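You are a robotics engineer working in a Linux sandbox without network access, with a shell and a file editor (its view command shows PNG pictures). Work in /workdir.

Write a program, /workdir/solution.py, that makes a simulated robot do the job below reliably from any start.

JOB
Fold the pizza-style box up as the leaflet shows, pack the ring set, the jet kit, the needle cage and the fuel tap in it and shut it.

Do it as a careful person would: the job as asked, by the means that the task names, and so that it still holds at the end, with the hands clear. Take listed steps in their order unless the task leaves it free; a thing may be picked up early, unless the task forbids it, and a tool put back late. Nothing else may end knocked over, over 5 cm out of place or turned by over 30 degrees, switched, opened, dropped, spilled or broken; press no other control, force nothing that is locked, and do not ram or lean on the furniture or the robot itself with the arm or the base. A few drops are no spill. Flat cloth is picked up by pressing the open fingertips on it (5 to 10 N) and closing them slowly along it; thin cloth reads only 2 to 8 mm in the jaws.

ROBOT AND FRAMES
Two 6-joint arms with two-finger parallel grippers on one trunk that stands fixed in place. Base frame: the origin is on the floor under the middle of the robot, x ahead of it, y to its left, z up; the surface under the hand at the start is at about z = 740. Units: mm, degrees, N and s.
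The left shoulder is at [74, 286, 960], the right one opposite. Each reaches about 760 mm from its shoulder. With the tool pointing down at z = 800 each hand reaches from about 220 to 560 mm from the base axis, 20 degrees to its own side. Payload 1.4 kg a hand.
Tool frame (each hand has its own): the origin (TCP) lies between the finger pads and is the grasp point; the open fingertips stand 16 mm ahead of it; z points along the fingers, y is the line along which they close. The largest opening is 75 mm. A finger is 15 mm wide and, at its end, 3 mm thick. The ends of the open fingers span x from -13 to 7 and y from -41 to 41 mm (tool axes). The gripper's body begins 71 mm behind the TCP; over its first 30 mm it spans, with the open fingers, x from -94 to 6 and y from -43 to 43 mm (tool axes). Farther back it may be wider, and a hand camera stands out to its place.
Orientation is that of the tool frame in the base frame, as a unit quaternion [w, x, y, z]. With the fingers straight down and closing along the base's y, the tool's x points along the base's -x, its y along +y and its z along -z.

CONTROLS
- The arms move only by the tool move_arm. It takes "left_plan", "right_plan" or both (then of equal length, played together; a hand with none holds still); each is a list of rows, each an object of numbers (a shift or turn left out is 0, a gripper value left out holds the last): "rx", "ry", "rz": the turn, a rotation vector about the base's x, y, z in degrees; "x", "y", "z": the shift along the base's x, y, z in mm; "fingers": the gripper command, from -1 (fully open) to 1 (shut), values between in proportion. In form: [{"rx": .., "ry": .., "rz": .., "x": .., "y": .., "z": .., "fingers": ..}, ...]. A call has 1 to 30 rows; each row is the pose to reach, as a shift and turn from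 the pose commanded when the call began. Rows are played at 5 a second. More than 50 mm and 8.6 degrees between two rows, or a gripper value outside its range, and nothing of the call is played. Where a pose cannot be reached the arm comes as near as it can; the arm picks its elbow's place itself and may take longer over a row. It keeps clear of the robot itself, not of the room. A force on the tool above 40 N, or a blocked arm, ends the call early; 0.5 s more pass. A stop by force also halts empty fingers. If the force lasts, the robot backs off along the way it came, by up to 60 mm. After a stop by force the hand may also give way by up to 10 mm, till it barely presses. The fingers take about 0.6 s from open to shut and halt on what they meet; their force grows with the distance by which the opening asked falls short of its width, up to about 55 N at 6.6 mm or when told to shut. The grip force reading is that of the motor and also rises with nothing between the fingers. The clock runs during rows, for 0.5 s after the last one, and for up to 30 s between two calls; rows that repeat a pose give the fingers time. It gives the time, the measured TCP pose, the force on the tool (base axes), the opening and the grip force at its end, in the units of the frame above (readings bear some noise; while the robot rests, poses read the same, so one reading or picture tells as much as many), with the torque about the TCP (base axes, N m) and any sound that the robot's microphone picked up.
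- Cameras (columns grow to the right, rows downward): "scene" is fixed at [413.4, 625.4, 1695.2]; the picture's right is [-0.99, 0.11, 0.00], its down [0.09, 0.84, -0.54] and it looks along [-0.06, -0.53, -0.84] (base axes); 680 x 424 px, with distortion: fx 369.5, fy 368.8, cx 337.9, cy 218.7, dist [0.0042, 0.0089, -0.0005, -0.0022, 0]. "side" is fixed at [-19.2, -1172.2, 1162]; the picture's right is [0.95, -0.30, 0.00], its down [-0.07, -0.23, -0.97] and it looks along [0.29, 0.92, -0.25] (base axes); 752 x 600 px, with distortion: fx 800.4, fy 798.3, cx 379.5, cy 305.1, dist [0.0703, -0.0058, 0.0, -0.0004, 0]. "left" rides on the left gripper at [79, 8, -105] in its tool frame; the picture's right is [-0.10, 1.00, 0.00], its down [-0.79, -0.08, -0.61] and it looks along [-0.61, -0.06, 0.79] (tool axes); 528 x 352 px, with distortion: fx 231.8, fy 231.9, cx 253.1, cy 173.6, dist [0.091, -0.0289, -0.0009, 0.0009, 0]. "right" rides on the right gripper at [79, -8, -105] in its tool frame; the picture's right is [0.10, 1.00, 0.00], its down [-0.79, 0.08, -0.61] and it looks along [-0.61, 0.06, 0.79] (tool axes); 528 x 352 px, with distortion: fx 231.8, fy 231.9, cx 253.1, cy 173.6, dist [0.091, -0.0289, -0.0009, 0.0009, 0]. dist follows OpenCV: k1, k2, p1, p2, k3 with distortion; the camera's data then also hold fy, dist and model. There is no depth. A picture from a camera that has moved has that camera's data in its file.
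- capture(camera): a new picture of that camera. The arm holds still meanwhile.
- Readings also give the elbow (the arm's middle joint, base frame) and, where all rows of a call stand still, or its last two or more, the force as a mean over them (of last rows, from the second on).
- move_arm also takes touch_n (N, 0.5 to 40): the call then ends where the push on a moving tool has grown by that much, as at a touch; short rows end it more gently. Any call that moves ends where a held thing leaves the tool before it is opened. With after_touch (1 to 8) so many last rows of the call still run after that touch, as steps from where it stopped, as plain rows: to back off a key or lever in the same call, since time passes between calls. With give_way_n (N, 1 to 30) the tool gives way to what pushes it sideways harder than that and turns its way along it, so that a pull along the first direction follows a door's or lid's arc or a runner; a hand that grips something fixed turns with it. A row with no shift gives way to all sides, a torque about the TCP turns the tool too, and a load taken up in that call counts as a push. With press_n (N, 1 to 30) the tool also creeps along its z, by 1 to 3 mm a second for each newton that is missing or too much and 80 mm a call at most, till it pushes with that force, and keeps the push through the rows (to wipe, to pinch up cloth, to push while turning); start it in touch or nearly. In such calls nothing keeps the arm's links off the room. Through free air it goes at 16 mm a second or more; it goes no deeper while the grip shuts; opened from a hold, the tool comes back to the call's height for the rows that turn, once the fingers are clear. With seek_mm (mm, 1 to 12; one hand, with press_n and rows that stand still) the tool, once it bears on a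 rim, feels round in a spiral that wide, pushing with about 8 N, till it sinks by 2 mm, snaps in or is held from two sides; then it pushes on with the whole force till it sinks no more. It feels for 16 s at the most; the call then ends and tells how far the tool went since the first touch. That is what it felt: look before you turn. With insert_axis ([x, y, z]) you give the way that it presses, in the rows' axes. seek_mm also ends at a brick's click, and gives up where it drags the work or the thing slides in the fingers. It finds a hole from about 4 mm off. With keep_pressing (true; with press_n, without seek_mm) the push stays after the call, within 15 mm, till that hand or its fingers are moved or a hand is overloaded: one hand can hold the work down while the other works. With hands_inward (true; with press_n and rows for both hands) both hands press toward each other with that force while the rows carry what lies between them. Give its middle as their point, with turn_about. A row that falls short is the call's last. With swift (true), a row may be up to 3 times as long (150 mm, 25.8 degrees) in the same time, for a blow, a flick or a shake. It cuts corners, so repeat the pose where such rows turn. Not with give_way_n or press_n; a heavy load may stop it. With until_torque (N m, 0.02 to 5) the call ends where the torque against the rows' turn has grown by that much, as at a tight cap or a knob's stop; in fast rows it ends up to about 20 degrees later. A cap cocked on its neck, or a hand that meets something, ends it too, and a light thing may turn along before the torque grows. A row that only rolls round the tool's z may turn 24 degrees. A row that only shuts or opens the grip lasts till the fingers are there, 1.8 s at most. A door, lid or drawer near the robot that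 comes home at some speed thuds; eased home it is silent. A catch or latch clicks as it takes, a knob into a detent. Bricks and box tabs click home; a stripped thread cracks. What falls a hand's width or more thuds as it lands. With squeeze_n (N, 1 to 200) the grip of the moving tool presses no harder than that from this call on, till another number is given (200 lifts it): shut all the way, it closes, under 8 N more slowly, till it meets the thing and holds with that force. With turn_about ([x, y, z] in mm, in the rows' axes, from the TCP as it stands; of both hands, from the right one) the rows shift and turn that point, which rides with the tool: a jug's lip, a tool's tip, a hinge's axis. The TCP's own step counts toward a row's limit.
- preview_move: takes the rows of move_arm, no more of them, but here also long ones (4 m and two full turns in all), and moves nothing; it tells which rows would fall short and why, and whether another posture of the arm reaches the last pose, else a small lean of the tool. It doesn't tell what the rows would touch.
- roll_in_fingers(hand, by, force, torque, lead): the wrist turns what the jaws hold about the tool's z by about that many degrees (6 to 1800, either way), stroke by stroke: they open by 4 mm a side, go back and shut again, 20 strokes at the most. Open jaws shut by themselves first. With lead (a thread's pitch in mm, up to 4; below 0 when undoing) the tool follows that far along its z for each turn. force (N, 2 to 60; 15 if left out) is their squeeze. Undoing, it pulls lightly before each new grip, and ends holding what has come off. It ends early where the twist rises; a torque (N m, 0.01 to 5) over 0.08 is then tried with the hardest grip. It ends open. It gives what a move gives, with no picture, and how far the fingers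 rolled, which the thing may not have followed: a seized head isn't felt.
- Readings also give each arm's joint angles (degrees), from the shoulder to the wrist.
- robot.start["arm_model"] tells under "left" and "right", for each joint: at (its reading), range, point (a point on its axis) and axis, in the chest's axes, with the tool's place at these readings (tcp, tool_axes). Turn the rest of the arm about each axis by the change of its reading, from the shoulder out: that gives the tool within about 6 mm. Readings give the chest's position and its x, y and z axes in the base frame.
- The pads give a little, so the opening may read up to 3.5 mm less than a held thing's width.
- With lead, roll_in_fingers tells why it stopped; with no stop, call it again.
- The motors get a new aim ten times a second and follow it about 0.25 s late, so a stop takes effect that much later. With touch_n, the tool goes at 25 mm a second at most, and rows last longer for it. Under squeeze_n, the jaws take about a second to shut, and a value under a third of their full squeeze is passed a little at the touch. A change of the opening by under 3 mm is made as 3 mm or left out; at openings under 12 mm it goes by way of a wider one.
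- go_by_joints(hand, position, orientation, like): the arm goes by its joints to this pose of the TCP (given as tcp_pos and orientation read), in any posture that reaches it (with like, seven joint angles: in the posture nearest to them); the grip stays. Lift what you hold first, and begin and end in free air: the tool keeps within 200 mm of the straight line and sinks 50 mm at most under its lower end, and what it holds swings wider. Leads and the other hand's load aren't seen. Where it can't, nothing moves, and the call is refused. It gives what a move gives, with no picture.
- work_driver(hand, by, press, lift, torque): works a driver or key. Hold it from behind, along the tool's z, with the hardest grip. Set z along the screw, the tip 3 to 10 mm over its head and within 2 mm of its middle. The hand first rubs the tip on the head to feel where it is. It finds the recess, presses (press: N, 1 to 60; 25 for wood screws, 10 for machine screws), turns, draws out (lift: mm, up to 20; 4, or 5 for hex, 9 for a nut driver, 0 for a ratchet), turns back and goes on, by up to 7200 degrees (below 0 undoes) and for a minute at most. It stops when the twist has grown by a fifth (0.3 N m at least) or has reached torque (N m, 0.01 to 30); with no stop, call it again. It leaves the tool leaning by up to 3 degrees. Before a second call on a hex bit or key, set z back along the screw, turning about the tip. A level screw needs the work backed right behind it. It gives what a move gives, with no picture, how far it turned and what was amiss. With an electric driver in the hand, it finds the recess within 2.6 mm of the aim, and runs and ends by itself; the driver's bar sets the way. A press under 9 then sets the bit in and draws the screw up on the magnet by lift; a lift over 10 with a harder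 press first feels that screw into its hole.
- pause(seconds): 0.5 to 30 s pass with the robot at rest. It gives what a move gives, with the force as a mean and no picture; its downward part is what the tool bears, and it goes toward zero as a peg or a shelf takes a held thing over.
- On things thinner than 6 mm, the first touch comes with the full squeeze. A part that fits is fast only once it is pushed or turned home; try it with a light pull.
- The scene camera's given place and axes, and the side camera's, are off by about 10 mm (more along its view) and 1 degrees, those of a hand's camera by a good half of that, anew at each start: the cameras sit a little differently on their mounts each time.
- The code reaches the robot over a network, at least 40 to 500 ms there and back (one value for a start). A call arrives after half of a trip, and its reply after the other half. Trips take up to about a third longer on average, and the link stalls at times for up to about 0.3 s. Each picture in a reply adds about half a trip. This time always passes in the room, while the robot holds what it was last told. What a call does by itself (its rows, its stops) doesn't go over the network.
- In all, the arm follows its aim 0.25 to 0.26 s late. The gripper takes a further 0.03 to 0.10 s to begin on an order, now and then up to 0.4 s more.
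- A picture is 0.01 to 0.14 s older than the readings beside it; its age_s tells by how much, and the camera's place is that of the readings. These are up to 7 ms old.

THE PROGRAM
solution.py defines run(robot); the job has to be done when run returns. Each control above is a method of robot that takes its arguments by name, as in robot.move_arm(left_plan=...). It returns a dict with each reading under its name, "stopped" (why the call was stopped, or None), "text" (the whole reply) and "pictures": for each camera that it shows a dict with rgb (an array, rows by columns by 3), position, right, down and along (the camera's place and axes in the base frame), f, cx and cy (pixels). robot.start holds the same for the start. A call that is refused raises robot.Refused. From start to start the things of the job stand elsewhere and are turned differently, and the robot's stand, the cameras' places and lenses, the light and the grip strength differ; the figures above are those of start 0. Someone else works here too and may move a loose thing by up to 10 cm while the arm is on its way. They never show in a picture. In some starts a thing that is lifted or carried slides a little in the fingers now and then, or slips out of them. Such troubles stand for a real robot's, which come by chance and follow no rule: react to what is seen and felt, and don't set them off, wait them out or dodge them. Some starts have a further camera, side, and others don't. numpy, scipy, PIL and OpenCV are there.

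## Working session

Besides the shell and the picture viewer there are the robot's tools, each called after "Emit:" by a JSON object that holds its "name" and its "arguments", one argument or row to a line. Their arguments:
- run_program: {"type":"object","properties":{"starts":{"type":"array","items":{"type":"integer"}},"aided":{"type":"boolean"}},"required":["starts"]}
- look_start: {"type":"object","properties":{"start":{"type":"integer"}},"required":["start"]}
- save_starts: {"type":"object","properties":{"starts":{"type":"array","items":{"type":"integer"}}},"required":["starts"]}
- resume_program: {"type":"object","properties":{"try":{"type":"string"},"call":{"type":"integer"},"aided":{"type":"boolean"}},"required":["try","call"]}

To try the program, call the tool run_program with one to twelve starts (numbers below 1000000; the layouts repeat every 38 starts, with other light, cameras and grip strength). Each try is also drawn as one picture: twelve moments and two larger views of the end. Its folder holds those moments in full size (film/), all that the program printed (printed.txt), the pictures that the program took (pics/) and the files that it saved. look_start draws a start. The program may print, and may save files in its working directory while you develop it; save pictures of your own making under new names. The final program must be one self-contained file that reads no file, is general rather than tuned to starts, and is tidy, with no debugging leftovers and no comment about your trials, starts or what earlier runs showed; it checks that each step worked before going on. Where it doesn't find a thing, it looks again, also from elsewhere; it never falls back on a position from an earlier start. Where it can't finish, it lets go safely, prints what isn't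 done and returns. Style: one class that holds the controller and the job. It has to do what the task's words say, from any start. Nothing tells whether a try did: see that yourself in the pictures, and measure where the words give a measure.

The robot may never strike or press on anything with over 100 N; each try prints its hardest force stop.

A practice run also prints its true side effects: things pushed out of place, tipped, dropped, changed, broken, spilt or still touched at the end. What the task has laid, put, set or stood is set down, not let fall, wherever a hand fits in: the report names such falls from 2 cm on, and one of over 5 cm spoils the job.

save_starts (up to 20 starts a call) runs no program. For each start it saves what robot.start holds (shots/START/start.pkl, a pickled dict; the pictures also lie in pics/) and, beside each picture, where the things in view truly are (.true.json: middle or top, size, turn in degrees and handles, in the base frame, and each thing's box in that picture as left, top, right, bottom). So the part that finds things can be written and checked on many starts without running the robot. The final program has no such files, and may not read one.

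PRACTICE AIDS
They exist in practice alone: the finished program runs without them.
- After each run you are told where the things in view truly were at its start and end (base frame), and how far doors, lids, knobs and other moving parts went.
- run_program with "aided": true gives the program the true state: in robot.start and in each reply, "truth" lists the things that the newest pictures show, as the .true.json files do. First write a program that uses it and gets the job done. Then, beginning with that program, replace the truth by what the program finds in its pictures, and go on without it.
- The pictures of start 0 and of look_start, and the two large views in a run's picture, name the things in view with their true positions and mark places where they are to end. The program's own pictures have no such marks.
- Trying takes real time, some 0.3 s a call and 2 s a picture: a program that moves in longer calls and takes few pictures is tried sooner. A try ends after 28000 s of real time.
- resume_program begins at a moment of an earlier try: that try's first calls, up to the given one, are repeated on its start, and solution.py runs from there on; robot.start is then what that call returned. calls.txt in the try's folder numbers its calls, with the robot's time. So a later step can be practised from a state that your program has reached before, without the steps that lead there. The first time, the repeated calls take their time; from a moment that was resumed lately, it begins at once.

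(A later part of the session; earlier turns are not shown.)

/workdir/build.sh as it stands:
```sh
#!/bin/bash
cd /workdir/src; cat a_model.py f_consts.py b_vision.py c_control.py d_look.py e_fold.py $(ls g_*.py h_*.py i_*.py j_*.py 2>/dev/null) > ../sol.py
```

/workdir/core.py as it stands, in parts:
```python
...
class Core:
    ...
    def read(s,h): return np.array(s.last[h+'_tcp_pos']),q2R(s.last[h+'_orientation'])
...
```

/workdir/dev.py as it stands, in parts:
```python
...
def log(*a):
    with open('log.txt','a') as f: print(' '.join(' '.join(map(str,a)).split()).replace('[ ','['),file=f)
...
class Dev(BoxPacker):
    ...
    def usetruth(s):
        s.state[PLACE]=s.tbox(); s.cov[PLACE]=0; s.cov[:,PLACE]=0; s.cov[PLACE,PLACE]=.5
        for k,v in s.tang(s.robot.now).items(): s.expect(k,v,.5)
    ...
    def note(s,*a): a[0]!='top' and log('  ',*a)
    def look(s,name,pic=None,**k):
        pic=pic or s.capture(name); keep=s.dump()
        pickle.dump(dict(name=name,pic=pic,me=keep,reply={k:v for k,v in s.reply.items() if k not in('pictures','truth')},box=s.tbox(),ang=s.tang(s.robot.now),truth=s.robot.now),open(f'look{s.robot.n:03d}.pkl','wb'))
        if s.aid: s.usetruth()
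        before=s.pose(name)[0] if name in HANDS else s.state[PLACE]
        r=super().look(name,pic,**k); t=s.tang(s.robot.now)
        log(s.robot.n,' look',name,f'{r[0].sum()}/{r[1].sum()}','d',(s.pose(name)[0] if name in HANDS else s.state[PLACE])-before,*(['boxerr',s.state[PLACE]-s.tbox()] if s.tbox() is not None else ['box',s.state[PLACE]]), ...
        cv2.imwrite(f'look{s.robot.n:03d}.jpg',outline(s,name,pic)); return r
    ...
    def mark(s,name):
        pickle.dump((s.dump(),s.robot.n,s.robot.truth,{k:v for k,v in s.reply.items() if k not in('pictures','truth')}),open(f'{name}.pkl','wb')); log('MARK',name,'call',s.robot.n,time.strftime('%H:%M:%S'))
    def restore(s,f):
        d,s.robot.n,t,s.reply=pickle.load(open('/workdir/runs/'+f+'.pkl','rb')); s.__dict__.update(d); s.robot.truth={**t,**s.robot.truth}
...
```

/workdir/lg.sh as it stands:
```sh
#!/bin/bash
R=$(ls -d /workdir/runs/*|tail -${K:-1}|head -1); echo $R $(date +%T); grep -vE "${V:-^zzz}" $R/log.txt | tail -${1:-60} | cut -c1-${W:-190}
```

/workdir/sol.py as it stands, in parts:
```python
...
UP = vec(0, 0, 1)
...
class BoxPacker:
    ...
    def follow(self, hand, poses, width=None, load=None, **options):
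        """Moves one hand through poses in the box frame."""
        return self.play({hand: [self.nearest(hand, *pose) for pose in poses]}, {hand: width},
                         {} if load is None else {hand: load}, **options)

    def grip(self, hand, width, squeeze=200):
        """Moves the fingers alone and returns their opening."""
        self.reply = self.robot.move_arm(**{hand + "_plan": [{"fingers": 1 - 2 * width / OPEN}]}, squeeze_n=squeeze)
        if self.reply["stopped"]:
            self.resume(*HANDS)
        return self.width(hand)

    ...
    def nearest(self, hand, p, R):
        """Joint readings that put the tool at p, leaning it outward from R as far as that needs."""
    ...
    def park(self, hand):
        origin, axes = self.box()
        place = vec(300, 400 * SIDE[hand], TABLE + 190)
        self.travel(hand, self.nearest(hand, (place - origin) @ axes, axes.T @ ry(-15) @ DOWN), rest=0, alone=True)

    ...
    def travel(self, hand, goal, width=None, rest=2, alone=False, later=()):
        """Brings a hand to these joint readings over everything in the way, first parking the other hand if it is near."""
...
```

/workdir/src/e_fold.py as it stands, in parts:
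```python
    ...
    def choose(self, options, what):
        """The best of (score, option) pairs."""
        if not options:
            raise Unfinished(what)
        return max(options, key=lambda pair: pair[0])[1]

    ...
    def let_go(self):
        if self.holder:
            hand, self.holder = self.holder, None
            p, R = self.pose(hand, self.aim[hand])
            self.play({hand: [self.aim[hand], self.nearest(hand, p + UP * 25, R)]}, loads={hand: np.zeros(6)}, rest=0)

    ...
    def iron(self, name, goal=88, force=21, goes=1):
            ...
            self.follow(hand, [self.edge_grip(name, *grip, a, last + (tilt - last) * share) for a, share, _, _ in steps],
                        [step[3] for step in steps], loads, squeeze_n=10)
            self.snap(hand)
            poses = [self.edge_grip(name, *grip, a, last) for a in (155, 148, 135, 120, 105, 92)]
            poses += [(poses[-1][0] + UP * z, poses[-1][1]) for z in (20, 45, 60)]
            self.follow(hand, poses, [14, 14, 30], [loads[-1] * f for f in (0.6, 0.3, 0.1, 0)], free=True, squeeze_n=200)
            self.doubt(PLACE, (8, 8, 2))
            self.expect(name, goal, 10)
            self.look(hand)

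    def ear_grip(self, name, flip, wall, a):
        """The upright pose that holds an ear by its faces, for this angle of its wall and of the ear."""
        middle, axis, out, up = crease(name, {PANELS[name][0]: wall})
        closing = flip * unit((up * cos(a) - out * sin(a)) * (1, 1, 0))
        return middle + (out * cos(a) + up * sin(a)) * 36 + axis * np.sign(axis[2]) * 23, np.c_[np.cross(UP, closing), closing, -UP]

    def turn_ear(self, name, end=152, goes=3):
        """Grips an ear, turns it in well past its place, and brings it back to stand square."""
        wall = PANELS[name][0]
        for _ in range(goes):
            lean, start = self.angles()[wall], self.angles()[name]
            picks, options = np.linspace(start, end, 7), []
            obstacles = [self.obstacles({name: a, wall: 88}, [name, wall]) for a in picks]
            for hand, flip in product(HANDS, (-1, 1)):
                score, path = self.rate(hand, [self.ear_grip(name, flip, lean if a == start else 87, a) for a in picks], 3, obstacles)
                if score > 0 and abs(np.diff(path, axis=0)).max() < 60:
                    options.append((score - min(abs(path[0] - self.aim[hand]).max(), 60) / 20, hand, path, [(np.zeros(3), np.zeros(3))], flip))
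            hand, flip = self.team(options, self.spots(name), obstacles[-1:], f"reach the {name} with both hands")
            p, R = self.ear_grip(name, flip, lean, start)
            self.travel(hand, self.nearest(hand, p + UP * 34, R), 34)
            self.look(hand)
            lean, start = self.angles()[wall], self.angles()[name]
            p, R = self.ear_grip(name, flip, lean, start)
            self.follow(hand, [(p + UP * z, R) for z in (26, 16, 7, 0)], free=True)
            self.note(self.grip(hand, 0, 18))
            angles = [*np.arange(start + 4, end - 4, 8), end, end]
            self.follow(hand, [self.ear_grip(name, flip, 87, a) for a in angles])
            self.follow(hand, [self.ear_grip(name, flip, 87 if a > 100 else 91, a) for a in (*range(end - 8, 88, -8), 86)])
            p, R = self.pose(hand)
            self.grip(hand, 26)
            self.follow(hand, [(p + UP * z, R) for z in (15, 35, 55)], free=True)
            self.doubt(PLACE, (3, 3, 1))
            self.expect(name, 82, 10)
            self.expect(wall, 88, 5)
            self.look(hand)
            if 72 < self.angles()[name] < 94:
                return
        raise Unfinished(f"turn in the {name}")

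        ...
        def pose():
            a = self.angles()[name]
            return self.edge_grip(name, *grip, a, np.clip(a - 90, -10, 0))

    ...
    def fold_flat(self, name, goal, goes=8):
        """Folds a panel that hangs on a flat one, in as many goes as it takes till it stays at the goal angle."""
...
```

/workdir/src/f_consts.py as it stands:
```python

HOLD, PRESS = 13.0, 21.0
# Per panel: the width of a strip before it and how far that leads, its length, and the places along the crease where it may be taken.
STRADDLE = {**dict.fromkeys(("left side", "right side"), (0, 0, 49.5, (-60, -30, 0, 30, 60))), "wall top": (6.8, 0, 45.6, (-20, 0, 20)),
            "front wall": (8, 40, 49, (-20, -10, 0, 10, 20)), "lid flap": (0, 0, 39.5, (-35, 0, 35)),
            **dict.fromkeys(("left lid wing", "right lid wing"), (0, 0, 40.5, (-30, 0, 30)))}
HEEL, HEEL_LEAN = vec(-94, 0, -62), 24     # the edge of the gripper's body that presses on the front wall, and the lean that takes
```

```bash
cd /workdir && grep -vE "strokes" runs/052_start7/log.txt | head -48 | cut -c1-260
```

```text
start 10:20:02
choose reach the left back ear with both hands 1 20.1 right [48. 233. 20.] -1 32 0
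172 424s let_go l:[-6 117 35] e[-1.9 1.3 -8.3] a[0 0 0] F[0 0 -4] w0/39 D23 | 405 -13 11
173 426s travel l:[43 238 34] e[-5.5 5.6 -1.9] a[1 2 0] F[0 0 3] w0/40 D7 | 405 -13 11
174 429s team l:[45 235 16] e[-2.8 2.1 -4.2] a[1 0 0] F[4 2 19] w0/40 D47 | 405 -13 11
175 433s travel r:[-91 125 82] e[-3.7 0.3 -1.3] a[0 0 1] F[-2 -1 2] w34/0 D13 | 405 -13 11
176 look right 83/144 d [0.3 -6. -2.5] boxerr [-0. 0.1 -0.2] | 405 -13 11
177 436s turn_ear r:[-88 124 48] e[-0.8 -0.4 -0.9] a[0 0 0] F[-2 -1 2] w34/0 D14 | 405 -13 11
2.4
179 445s turn_ear r:[-70 57 46] e[2.4 0.3 -4.1] a[0 0 1] F[5 6 -2] w2/20 D12 | 405 -13 11 t1 LBE=151 BW=-3 LID=3
180 448s turn_ear r:[-53 89 46] e[-3.3 -1.5 -2.9] a[0 1 0] F[-9 -8 0] w2/20 D5 | 405 -13 11 LBE=86
182 451s turn_ear r:[-51 89 103] e[2.3 -0.5 2.2] a[0 0 0] F[0 0 -1] w26/0 D16 | 405 -13 11 LBE=80 BW=-1 LID=1
183 look right 148/231 d [0.1 1.9 -2.2] boxerr [0.1 -0. -0.1] | 405 -13 11
choose reach the right back ear with both hands 1 28.0 left [-49. 230. 20.] -1 44 0
184 454s let_go l:[52 232 47] e[4.7 -0.9 1.8] a[-1 -1 0] F[1 -2 -3] w0/40 D11 | 405 -13 11
185 457s travel l:[-21 424 190] e[3.8 -1.2 0.5] a[0 -1 1] F[4 1 2] w0/39 D11 | 405 -13 11
186 460s travel r:[-53 227 30] e[-3.8 -3.3 -5.7] a[-2 1 0] F[1 1 2] w0/40 D9 | 405 -13 11
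187 463s team r:[-53 229 13] e[-3.9 -1.3 -6.8] a[0 1 0] F[1 4 20] w0/39 D117 | 405 -13 11
188 467s travel l:[86 123 75] e[-3.3 -1.7 -8.7] a[0 0 -1] F[-5 4 1] w34/0 D12 | 405 -13 11
189 look left 45/92 d [-0.6 -7.5 -3.4] boxerr [-0.1 0.1 0.2] | 405 -13 11
190 470s turn_ear l:[94 126 56] e[5.4 2.1 6.6] a[-1 0 1] F[0 -1 3] w34/0 D15 | 405 -13 11
2.4
192 478s turn_ear l:[65 45 53] e[-6.8 -11.2 2.7] a[-2 1 -1] F[7 -8 -2] w2/20 D20 | 410 -12 11 t2 RBE=150 BW=2
193 482s turn_ear l:[42 89 53] e[-7.8 -2.2 3.8] a[0 2 0] F[-9 5 1] w2/20 D12 | 410 -12 11 t1 RBE=85
195 485s turn_ear l:[44 88 112] e[2.3 -0.8 4.3] a[0 0 0] F[-1 0 -2] w26/0 D13 | 410 -12 11 RBE=79 BW=-0
196 look left 76/132 d [2.7 0.6 2.9] boxerr [-0.1 -0.1 0.1] | 410 -12 11
MARK back call 196 10:22:32
choose reach the left lid wing 26 17.3 left 1 0 0 40
197 488s let_go r:[-53 231 41] e[0.4 0.4 -3.5] a[0 0 0] F[0 2 -4] w0/39 D24 | 410 -12 11
198 489s travel r:[-54 230 60] e[-1.4 0.8 -0.8] a[0 0 0] F[-1 -2 -4] w0/39 D0 | 410 -12 11 ['right hand out of reach, approached as far as the arm can: row 2 (row 2: the arm would meet the other arm; short by 22.0 mm and 0.0 degrees)']
199 491s travel l:[-11 138 111] e[0.8 0.7 0.5] a[0 0 0] F[7 -5 0] w75/0 D0 | 410 -12 11 ['left hand out of reach, approached as far as the arm can: row 6 (row 6: the arm would meet the other arm; short by 10.0 mm and 4.0 degrees)']
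200 look left 92/193 d [4.1 0.8 -1.4] boxerr [-0.3 -0.3 0.6] | 410 -12 11
201 493s fold_flat l:[-7 136 110] e[-0.6 -0.9 0.5] a[0 0 0] F[7 -5 -1] w75/0 D0 | 410 -12 11 ['left hand out of reach, approached as far as the arm can: row 1 (row 1: the arm would meet the other arm; short by 18.0 mm and 8.0 degrees)']
202 494s fold_flat l:[-7 136 110] e[-0.6 -0.9 0.5] a[0 0 0] F[6 -5 -1] w66/0 D0 | 410 -12 11 ['left hand out of reach, approached as far as the arm can: row 1 (row 1: the arm would meet the other arm; short by 27.0 mm and 8.0 degrees)']
203 496s fold_flat l:[-7 130 136] e[0.6 0.9 -0.5] a[0 0 0] F[3 -3 -2] w75/0 D0 | 410 -12 11 ['left hand out of reach, approached as far as the arm can: row 5 (row 5: the arm would meet the other arm; short by 3.0 mm and 1.0 degrees)']
204 look left 101/191 d [0.1 0.6 -0.1] boxerr [0.1 -0.1 0.1] | 410 -12 11
choose reach the left lid wing 24 17.3 left 1 0 0 40
205 498s travel r:[-54 231 64] e[-1.4 0.8 -0.8] a[0 0 0] F[-1 -1 -3] w0/39 D0 | 410 -12 11 ['right hand out of reach, approached as far as the arm can: row 1 (row 1: the arm would meet the other arm; short by 46.0 mm and 2.0 degrees)']
206 499s travel l:[-10 131 137] e[0.8 0.7 0.5] a[0 0 0] F[5 -2 -1] w75/0 D0 | 410 -12 11 ['left hand out of reach, approached as far as the arm can: row 1 (row 1: the arm would meet the other arm; short by 7.0 mm and 4.0 degrees)']
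207 look left 105/183 d [-0.3 0.6 -0.4] boxerr [0.2 -0.2 0. ] | 410 -12 11
208 500s fold_flat l:[-12 130 137] e[-0.6 -0.9 0.5] a[0 0 0] F[4 -2 -1] w75/0 D0 | 410 -12 11 ['left hand out of reach, approached as far as the arm can: row 1 (row 1: the arm would meet the other arm; short by 19.0 mm and 7.0 degrees)']
209 502s fold_flat l:[-12 130 137] e[-0.6 -0.9 0.5] a[0 0 0] F[6 -3 -1] w65/0 D0 | 410 -12 11 ['left hand out of reach, approached as far as the arm can: row 1 (row 1: the arm would meet the other arm; short by 29.0 mm and 7.0 degrees)']
210 503s fold_flat l:[-12 130 136] e[-0.8 -0.7 -0.5] a[0 0 0] F[5 -4 0] w68/0 D0 | 410 -12 11 ['left hand out of reach, approached as far as the arm can: row 1 (row 1: the arm would meet the other arm; short by 26.0 mm and 3.0 degrees)']
211 look left 93/177 d [0.3 0.2 0.6] boxerr [-0.6 -0.5 -0.4] | 410 -12 11
choose reach the left lid wing 26 17.3 left 1 0 0 40
212 505s travel r:[-54 231 66] e[-1.4 0.8 -0.8] a[0 0 0] F[0 0 -3] w0/39 D0 | 410 -12 11 ['right hand out of reach, approached as far as the arm can: row 1 (row 1: the arm would meet the other arm; short by 41.0 mm and 2.0 degrees)']
213 506s travel l:[-10 131 137] e[0.8 0.7 0.5] a[0 0 0] F[5 -3 -1] w68/0 D0 | 410 -12 11 ['left hand out of reach, approached as far as the arm can: row 1 (row 1: the arm would meet the other arm; short by 9.0 mm and 4.0 degrees)']
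214 look left 93/181 d [-1.2 0.1 -0.1] boxerr [0.7 0.1 -0.1] | 410 -12 11
```

```bash
cd /workdir
python3 - <<'E'
s=open('src/e_fold.py').read()
old=s[s.index("                    options.append((score - min(abs(path[0] - self.aim[hand]).max(), 60) / 20, hand, path, [(np"):s.index("            self.look(hand)\n            lean, start")]
new='''                    options.append((score - min(abs(path[0] - self.aim[hand]).max(), 60) / 20, (hand, flip, path)))
            hand, flip, path = self.choose(options, f"reach the {name}")
            self.let_go()
            p, R = self.ear_grip(name, flip, lean, start)
            self.travel(hand, self.nearest(hand, p + UP * 34, R), 34, later=path)
'''
s=s.replace(old,new)
s=s.replace("self.note(self.grip(hand, 0, 18))","self.note(self.grip(hand, 0, 30))")
s=s.replace("""            self.follow(hand, [self.ear_grip(name, flip, 87, a) for a in angles])
            self.follow(hand, [self.ear_grip(name, flip, 87 if a > 100 else 91, a) for a in (*range(end - 8, 88, -8), 86)])
""","""            self.follow(hand, [self.ear_grip(name, flip, 88, a) for a in angles], load=[np.r_[-UP * np.interp(a, (20, 90), (1, 9)), 0, 0, 0] for a in angles])
            self.follow(hand, [self.ear_grip(name, flip, 88 if a > 100 else 91, a) for a in (*range(end - 8, 88, -8), 86)], load=np.r_[-UP * 5, 0, 0, 0])
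""")
s=s.replace("""            p, R = self.pose(hand)
            self.grip(hand, 26)
            self.follow(hand, [(p + UP * z, R) for z in (15, 35, 55)], free=True)
""","""            p, R = self.pose(hand)
            self.follow(hand, [(p + UP * z, R) for z in (0, 0, 0, 15, 35, 55)], [0, 26], np.zeros(6), free=True, squeeze_n=200)
""")
open('src/e_fold.py','w').write(s)
E
./build.sh; cat > solution.py <<'E'
import sys; sys.path.insert(0,'/workdir')
from dev import *
def run(robot):
    s=Dev(robot); s.restore('051_start7/front'); s.usetruth()
    s.let_go(); s.park('right')
    for n in ('left back ear','right back ear'):
        s.turn_ear(n)
    s.mark('back')
    for n,g in (('left lid wing',86),('right lid wing',86),('lid flap',80)):
        try: s.fold_flat(n,g,6)
        except Unfinished as e: log('FAIL',e)
    s.mark('wings')
E
```

```text
(no output)
```

Emit:
{"name": "resume_program", "arguments": {
  "try": "051_start7",
  "call": 171,
  "aided": true
}}

```text
start 7: the program ran to its end; ended at 651 s after 88 calls; force stops 0; side effects: none; picture: runs/053_start7/film.png
truly, at the start (base frame, mm): pizza-style box middle [380.0, 66.0, 741.0], turned 10.0 degrees; ring set middle [274.0, -379.0, 749.0], turned 7.0 degrees; pizza-style box inside top [379.0, 67.0, 743.0], turned 10.0 degrees; jet kit middle [302.0, -273.0, 750.0], turned 102.0 degrees; needle cage middle [389.0, -245.0, 750.0], turned -100.0 degrees; fuel tap middle [463.0, -367.0, 750.0], turned -101.0 degrees; pizza-style box left side middle [270.0, 47.0, 741.0], turned to 0.0 degrees (shut 90.0, open 0.0); pizza-style box left front ear middle [289.0, -69.0, 741.0], turned to -0.0 degrees (shut 90.0, open 0.0); pizza-style box front wall middle [399.0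, -49.0, 741.0], turned to -0.0 degrees (shut 90.0, open 0.0); pizza-style box wall top middle [403.0, -77.0, 741.0], turned to -0.0 degrees (shut 90.0, open 0.0); pizza-style box inner wall middle [408.0, -104.0, 741.0], turned to 0.0 degrees (shut 90.0, open 0.0); pizza-style box left back ear middle [251.0, 161.0, 741.0], turned to 0.0 degrees (shut 90.0, open 0.0); pizza-style box back wall middle [360.0, 180.0, 741.0], turned to -0.0 degrees (shut 90.0, open 0.0); pizza-style box right side middle [489.0, 84.0, 741.0], turned to 0.0 degrees (shut 90.0, open 0.0); pizza-style box right front ear middle [508.0, -32.0, 741.0], turned to -0.0 degrees (shut 90.0, open 0.0); pizza-style box right back ear middle [470.0, 198.0, 741.0], turned to 0.0 degrees (shut 90.0, open 0.0)
truly, at the end (base frame, mm): pizza-style box middle [434.0, -45.0, 741.0], turned 27.0 degrees; ring set middle [274.0, -379.0, 749.0], turned 7.0 degrees; pizza-style box inside top [433.0, -43.0, 743.0], turned 27.0 degrees; jet kit middle [302.0, -273.0, 750.0], turned 102.0 degrees; needle cage middle [389.0, -246.0, 750.0], turned -99.0 degrees; fuel tap middle [463.0, -367.0, 750.0], turned -101.0 degrees; pizza-style box lid flap middle [292.0, 239.0, 761.0], turned to 79.0 degrees (shut 90.0, open 0.0); pizza-style box lid middle [332.0, 158.0, 741.0], turned to -0.0 degrees (shut 90.0, open 0.0); pizza-style box right lid wing middle [409.0, 201.0, 760.0], turned to 73.4 degrees (shut 90.0, open 0.0); pizza-style box left lid wing middle [243.0, 117.0, 752.0], turned to 32.8 degrees (shut 90.0, open 0.0); pizza-style box back wall middle [382.0, 59.0, 741.0], turned to -0.0 degrees (shut 90.0, open 0.0); pizza-style box right back ear middle [444.0, 69.0, 765.0], turned to 71.6 degrees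 (shut 90.0, open 0.0); pizza-style box left back ear middle [339.0, 12.0, 766.0], turned to 78.6 degrees (shut 90.0, open 0.0); pizza-style box left side middle [357.0, -83.0, 766.0], turned to 90.5 degrees (shut 90.0, open 0.0); pizza-style box right side middle [511.0, -6.0, 766.0], turned to 91.4 degrees (shut 90.0, open 0.0); pizza-style box wall top middle [474.0, -124.0, 791.0], turned to 90.3 degrees (shut 90.0, open 0.0)
truly, parts that move: pizza-style box left side turns from 90 (shut) to 0 (open) degrees: 0 at the start, 0 to 90.7 on the way, 90.5 at the end; pizza-style box left front ear turns from 90 (shut) to 0 (open) degrees: -0 at the start, -0 to 89.6 on the way, 89.6 at the end; pizza-style box front wall turns from 90 (shut) to 0 (open) degrees: -0 at the start, -0 to 89.4 on the way, 89.4 at the end; pizza-style box wall top turns from 90 (shut) to 0 (open) degrees: -0 at the start, -0 to 90.5 on the way, 90.3 at the end; pizza-style box inner wall turns from 90 (shut) to 0 (open) degrees: 0 at the start, 0 to 88.8 on the way, 88.8 at the end; pizza-style box left back ear turns from 90 (shut) to 0 (open) degrees: 0 at the start, 0 to 150.8 on the way, 78.6 at the end; pizza-style box back wall turns from 90 (shut) to 0 (open) degrees: -0 at the start, -0.3 to 2.1 on the way, -0 at the end; pizza-style box right side turns from 90 (shut) to 0 (open) degrees: 0 at the start, 0 to 91.6 on the way, 91.4 at the end
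```

```bash
cd /workdir && V="strokes|look" W=150 ./lg.sh 120 | sed -E 's/ a\[[^]]*\]//'
```

```text
/workdir/runs/053_start7 10:38:57
start 10:31:09
172 422s let_go l:[-6 118 35] e[-2.3 1.6 -8.8] F[0 0 -4] w0/39 D24 | 405 -13 11
173 424s travel r:[-176 -358 194] e[0.6 2.3 3.7] F[4 -2 2] w30/0 D4 | 405 -13 11
choose reach the left back ear 1 4.2 right -1
174 427s travel l:[-24 427 192] e[0.3 1.3 1.6] F[4 1 3] w0/39 D2 | 405 -13 11
175 432s travel r:[-91 124 78] e[-4.2 -0.1 -4.9] F[-4 -4 0] w34/0 D11 | 405 -13 11
177 434s turn_ear r:[-86 125 50] e[1.2 0.6 0.8] F[0 0 3] w34/0 D15 | 405 -13 11
2.4
179 442s turn_ear r:[-68 54 45] e[3.3 -2.4 -4.6] F[5 5 8] w2/31 D36 | 406 -15 9 LBE=151
180 446s turn_ear r:[-50 88 46] e[0.1 -2.4 -2.5] F[-5 -6 5] w2/30 D25 | 405 -15 9 LS=91 LBE=86
181 448s turn_ear r:[-47 87 103] e[2.2 -1.5 1.4] F[-1 -1 -3] w26/0 D17 | 405 -15 9 LBE=80
choose reach the right back ear 1 9.0 left -1
183 453s travel r:[-167 -362 192] e[-1.4 0.9 2 ] F[4 -1 2] w26/0 D3 | 405 -15 9
184 457s travel l:[83 124 75] e[-6 -0.6 -8 ] F[-7 4 1] w34/0 D12 | 405 -15 9
186 459s turn_ear l:[96 125 56] e[6.8 0.5 6.4] F[2 -1 4] w34/0 D16 | 405 -15 9
2.0
188 467s turn_ear l:[72 46 51] e[1.1 -10.4 1 ] F[4 -7 9] w2/30 D48 | 440 -27 22 RS=92 RBE=139
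189 470s turn_ear l:[50 88 52] e[0.3 -3.2 3.5] F[-5 5 8] w2/30 D28 | 440 -26 22 t2 RBE=74 BW=2
190 473s turn_ear l:[52 88 110] e[1.6 0.3 3.2] F[-1 1 -3] w26/0 D15 | 440 -27 22 RBE=72 BW=-0
MARK back call 191 10:32:51
choose reach the left lid wing 14 17.3 left 1 0 0 40
192 478s travel l:[-92 237 33] e[-1 0.1 -0.7] F[0 0 3] w75/0 D6 | 440 -27 22
194 481s fold_flat l:[-93 238 18] e[-2.8 0.3 -0.8] F[-6 3 19] w67/9 D21 | 439 -27 23
195 485s fold_flat l:[-59 239 24] e[7 1.9 -11.3] F[-3 2 21] w28/0 D66 | 438 -28 23
196 488s fold_flat l:[-86 236 58] e[-1.7 -0.9 0.3] F[3 -5 -2] w75/0 D4 | 438 -28 23
choose reach the left lid wing 13 20.2 left 1 0 0 40
198 491s travel l:[-92 238 32] e[-0.7 0.7 -1.6] F[2 0 3] w75/0 D5 | 438 -28 23
200 495s fold_flat l:[-92 239 17] e[-1.8 1.6 -1 ] F[-4 3 19] w67/10 D20 | 438 -28 23
201 498s fold_flat l:[-58 240 24] e[8.1 2.5 -11.3] F[-3 2 21] w28/0 D65 | 437 -29 23
202 502s fold_flat l:[-86 236 59] e[-1 -0.8 0.9] F[3 -5 -2] w75/0 D3 | 437 -30 23
choose reach the left lid wing 12 20.3 left 1 0 0 40
204 505s travel l:[-92 238 33] e[-1.3 0.8 -1 ] F[1 0 3] w75/0 D5 | 437 -30 23
206 508s fold_flat l:[-92 238 17] e[-2.4 1 -1 ] F[-5 3 18] w67/12 D20 | 435 -30 23
207 512s fold_flat l:[-58 239 23] e[8.1 2 -11.7] F[-4 2 20] w28/0 D64 | 434 -31 23
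208 516s fold_flat l:[-85 236 58] e[-0.2 -1.6 0.9] F[3 -4 -1] w75/0 D2 | 434 -31 23
choose reach the left lid wing 12 20.2 left 1 0 0 40
210 518s travel l:[-92 239 34] e[-0.4 1.3 0.2] F[1 0 3] w75/0 D6 | 434 -31 23
212 522s fold_flat l:[-93 239 17] e[-2.8 1.4 -1.4] F[-5 3 17] w66/7 D19 | 432 -32 23
213 526s fold_flat l:[-58 240 22] e[8 2.5 -13.3] F[-4 3 20] w23/0 D63 | 432 -33 24
214 529s fold_flat l:[-85 236 59] e[-0.4 -1.3 0.7] F[4 -5 -2] w75/0 D3 | 432 -33 24
choose reach the left lid wing 12 20.2 left 1 0 0 40
216 532s travel l:[-90 238 34] e[0.7 0.9 -0.1] F[1 0 3] w75/0 D6 | 432 -33 24
218 536s fold_flat l:[-92 238 17] e[-2 0.3 -0.9] F[-4 2 17] w66/8 D20 | 430 -34 24
219 539s fold_flat l:[-59 239 25] e[6.9 1.6 -9.8] F[-4 2 20] w33/0 D65 | 430 -35 24 LW=7
220 543s fold_flat l:[-86 236 58] e[-1 -1.5 1 ] F[4 -5 -1] w75/0 D3 | 430 -35 24
choose reach the left lid wing 10 20.3 left 1 0 0 40
222 545s travel l:[-92 237 34] e[-1.1 -0.1 -0.1] F[2 1 3] w75/0 D6 | 430 -35 24
224 549s fold_flat l:[-93 238 17] e[-3.3 0.6 -1.3] F[-5 3 19] w66/10 D19 | 428 -35 24
225 553s fold_flat l:[-71 240 29] e[-5.3 3.1 -5.4] F[-5 2 20] w45/4 D76 | 429 -36 23 LW=70
226 556s fold_flat l:[-84 236 60] e[-0.7 -0.8 -0.1] F[4 -5 -2] w74/0 D3 | 433 -37 22 LW=33
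FAIL fold the left lid wing
choose reach the right lid wing 21 18.1 left -1 0 -30 40
228 560s travel l:[93 270 33] e[1.4 2.2 -0.8] F[1 -1 2] w74/0 D10 | 433 -37 22
230 564s fold_flat l:[91 270 17] e[0.7 2.7 -2.8] F[2 -2 17] w64/0 D35 | 433 -37 22
231 568s fold_flat l:[52 272 14] e[-14.1 5.5 -22.7] F[4 -1 13] w1/0 D72 | 432 -37 22
232 571s fold_flat l:[87 266 59] e[2.5 -0.6 0.4] F[-6 4 1] w75/0 D4 | 432 -37 22
choose reach the right lid wing 21 20.3 left -1 0 -30 40
234 574s travel l:[92 268 33] e[0.5 0.7 -0.2] F[-6 3 1] w75/0 D9 | 432 -37 22
236 578s fold_flat l:[90 268 15] e[0.2 0.7 -3.9] F[5 -2 16] w67/9 D33 | 432 -37 22
237 583s fold_flat l:[69 267 29] e[0.7 0.6 0.4] F[0 -1 2] w35/7 D0 | 430 -42 25 RW=46 ['stopped in row 14 (left hand): the held thing left th
238 586s fold_flat l:[81 270 54] e[-3.6 2.8 -4.8] F[-7 4 1] w75/0 D3 | 429 -42 26 RW=27
choose reach the right lid wing 18 20.6 left -1 0 0 40
240 591s fold_flat l:[81 235 18] e[-4.8 -2.4 -0.6] F[4 -3 18] w66/5 D33 | 429 -42 26 RW=30
241 595s fold_flat l:[47 238 20] e[-4.4 0.2 -4.8] F[-1 -2 25] w21/0 D83 | 429 -42 26 RW=129
242 599s fold_flat l:[66 238 72] e[-1.2 0.5 0.5] F[-6 5 0] w75/0 D3 | 428 -42 26 RW=69
choose reach the right lid wing 18 20.5 left -1 0 0 40
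244 607s fold_flat l:[29 237 21] e[-4.6 -0.5 -4.6] F[-3 -1 18] w19/0 D61 | 428 -42 26 RW=159
245 610s fold_flat l:[67 238 77] e[-0.3 0.4 0.7] F[-6 5 1] w75/0 D4 | 428 -42 26 RW=84
choose reach the lid flap 6 16.6 left -1 0 0 40
247 616s travel l:[0 322 34] e[-0.9 0.9 -1.6] F[-1 -1 4] w75/0 D5 | 428 -42 26
249 620s fold_flat l:[-1 323 16] e[-1.5 3 -1.2] F[-3 4 19] w66/10 D19 | 427 -40 26
250 623s fold_flat l:[0 301 29] e[-1.1 4.9 -5.3] F[-6 8 22] w46/2 D80 | 430 -43 27 RW=79 FL=61
251 627s fold_flat l:[2 315 58] e[0.8 0 0.6] F[4 -3 -2] w75/0 D3 | 435 -48 27 RW=74 FL=29
choose reach the lid flap 8 18.7 left -1 0 0 40
253 632s fold_flat l:[0 315 17] e[-0.6 0.2 -3.2] F[-2 4 16] w66/6 D26 | 435 -47 27
254 635s fold_flat l:[-2 280 16] e[-2.7 -2.3 -10.8] F[-2 6 22] w15/0 D81 | 434 -47 27 FL=140
255 639s fold_flat l:[1 299 72] e[0.1 0 -0.2] F[4 -3 -2] w75/0 D4 | 435 -47 27 FL=74
choose reach the lid flap 9 20.1 left -1 0 0 40
257 646s fold_flat l:[-3 264 16] e[-3.9 -1 -10.2] F[1 -6 18] w24/0 D76 | 434 -45 27 FL=148
258 650s fold_flat l:[1 299 76] e[0.1 0.1 0.7] F[5 -5 -2] w75/0 D3 | 434 -45 27 FL=79
MARK wings call 259 10:38:16
```

```bash
cd /workdir && ls && wc -l src/*.py dev.py
```

```text
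__pycache__
build.sh
core.py
dev.py
geo0.py
lg.sh
lib.py
mont.py
pics
rect0.py
rect1.py
runs
shots
show.sh
sim.py
sol.py
solution.py
src
start0
t_ekf.py
t_env.py
t_fing.py
t_fing2.py
t_fit.py
t_give.py
t_heel.py
t_id.py
t_id2.py
t_id3.py
t_id4.py
t_id5.py
t_pose.py
t_prev.py
t_prev2.py
t_reach.py
t_str.py
v
vis.py
  216 src/a_model.py
  124 src/b_vision.py
  260 src/c_control.py
  106 src/d_look.py
  332 src/e_fold.py
    7 src/f_consts.py
   66 src/g_front.py
   73 dev.py
 1184 total
```

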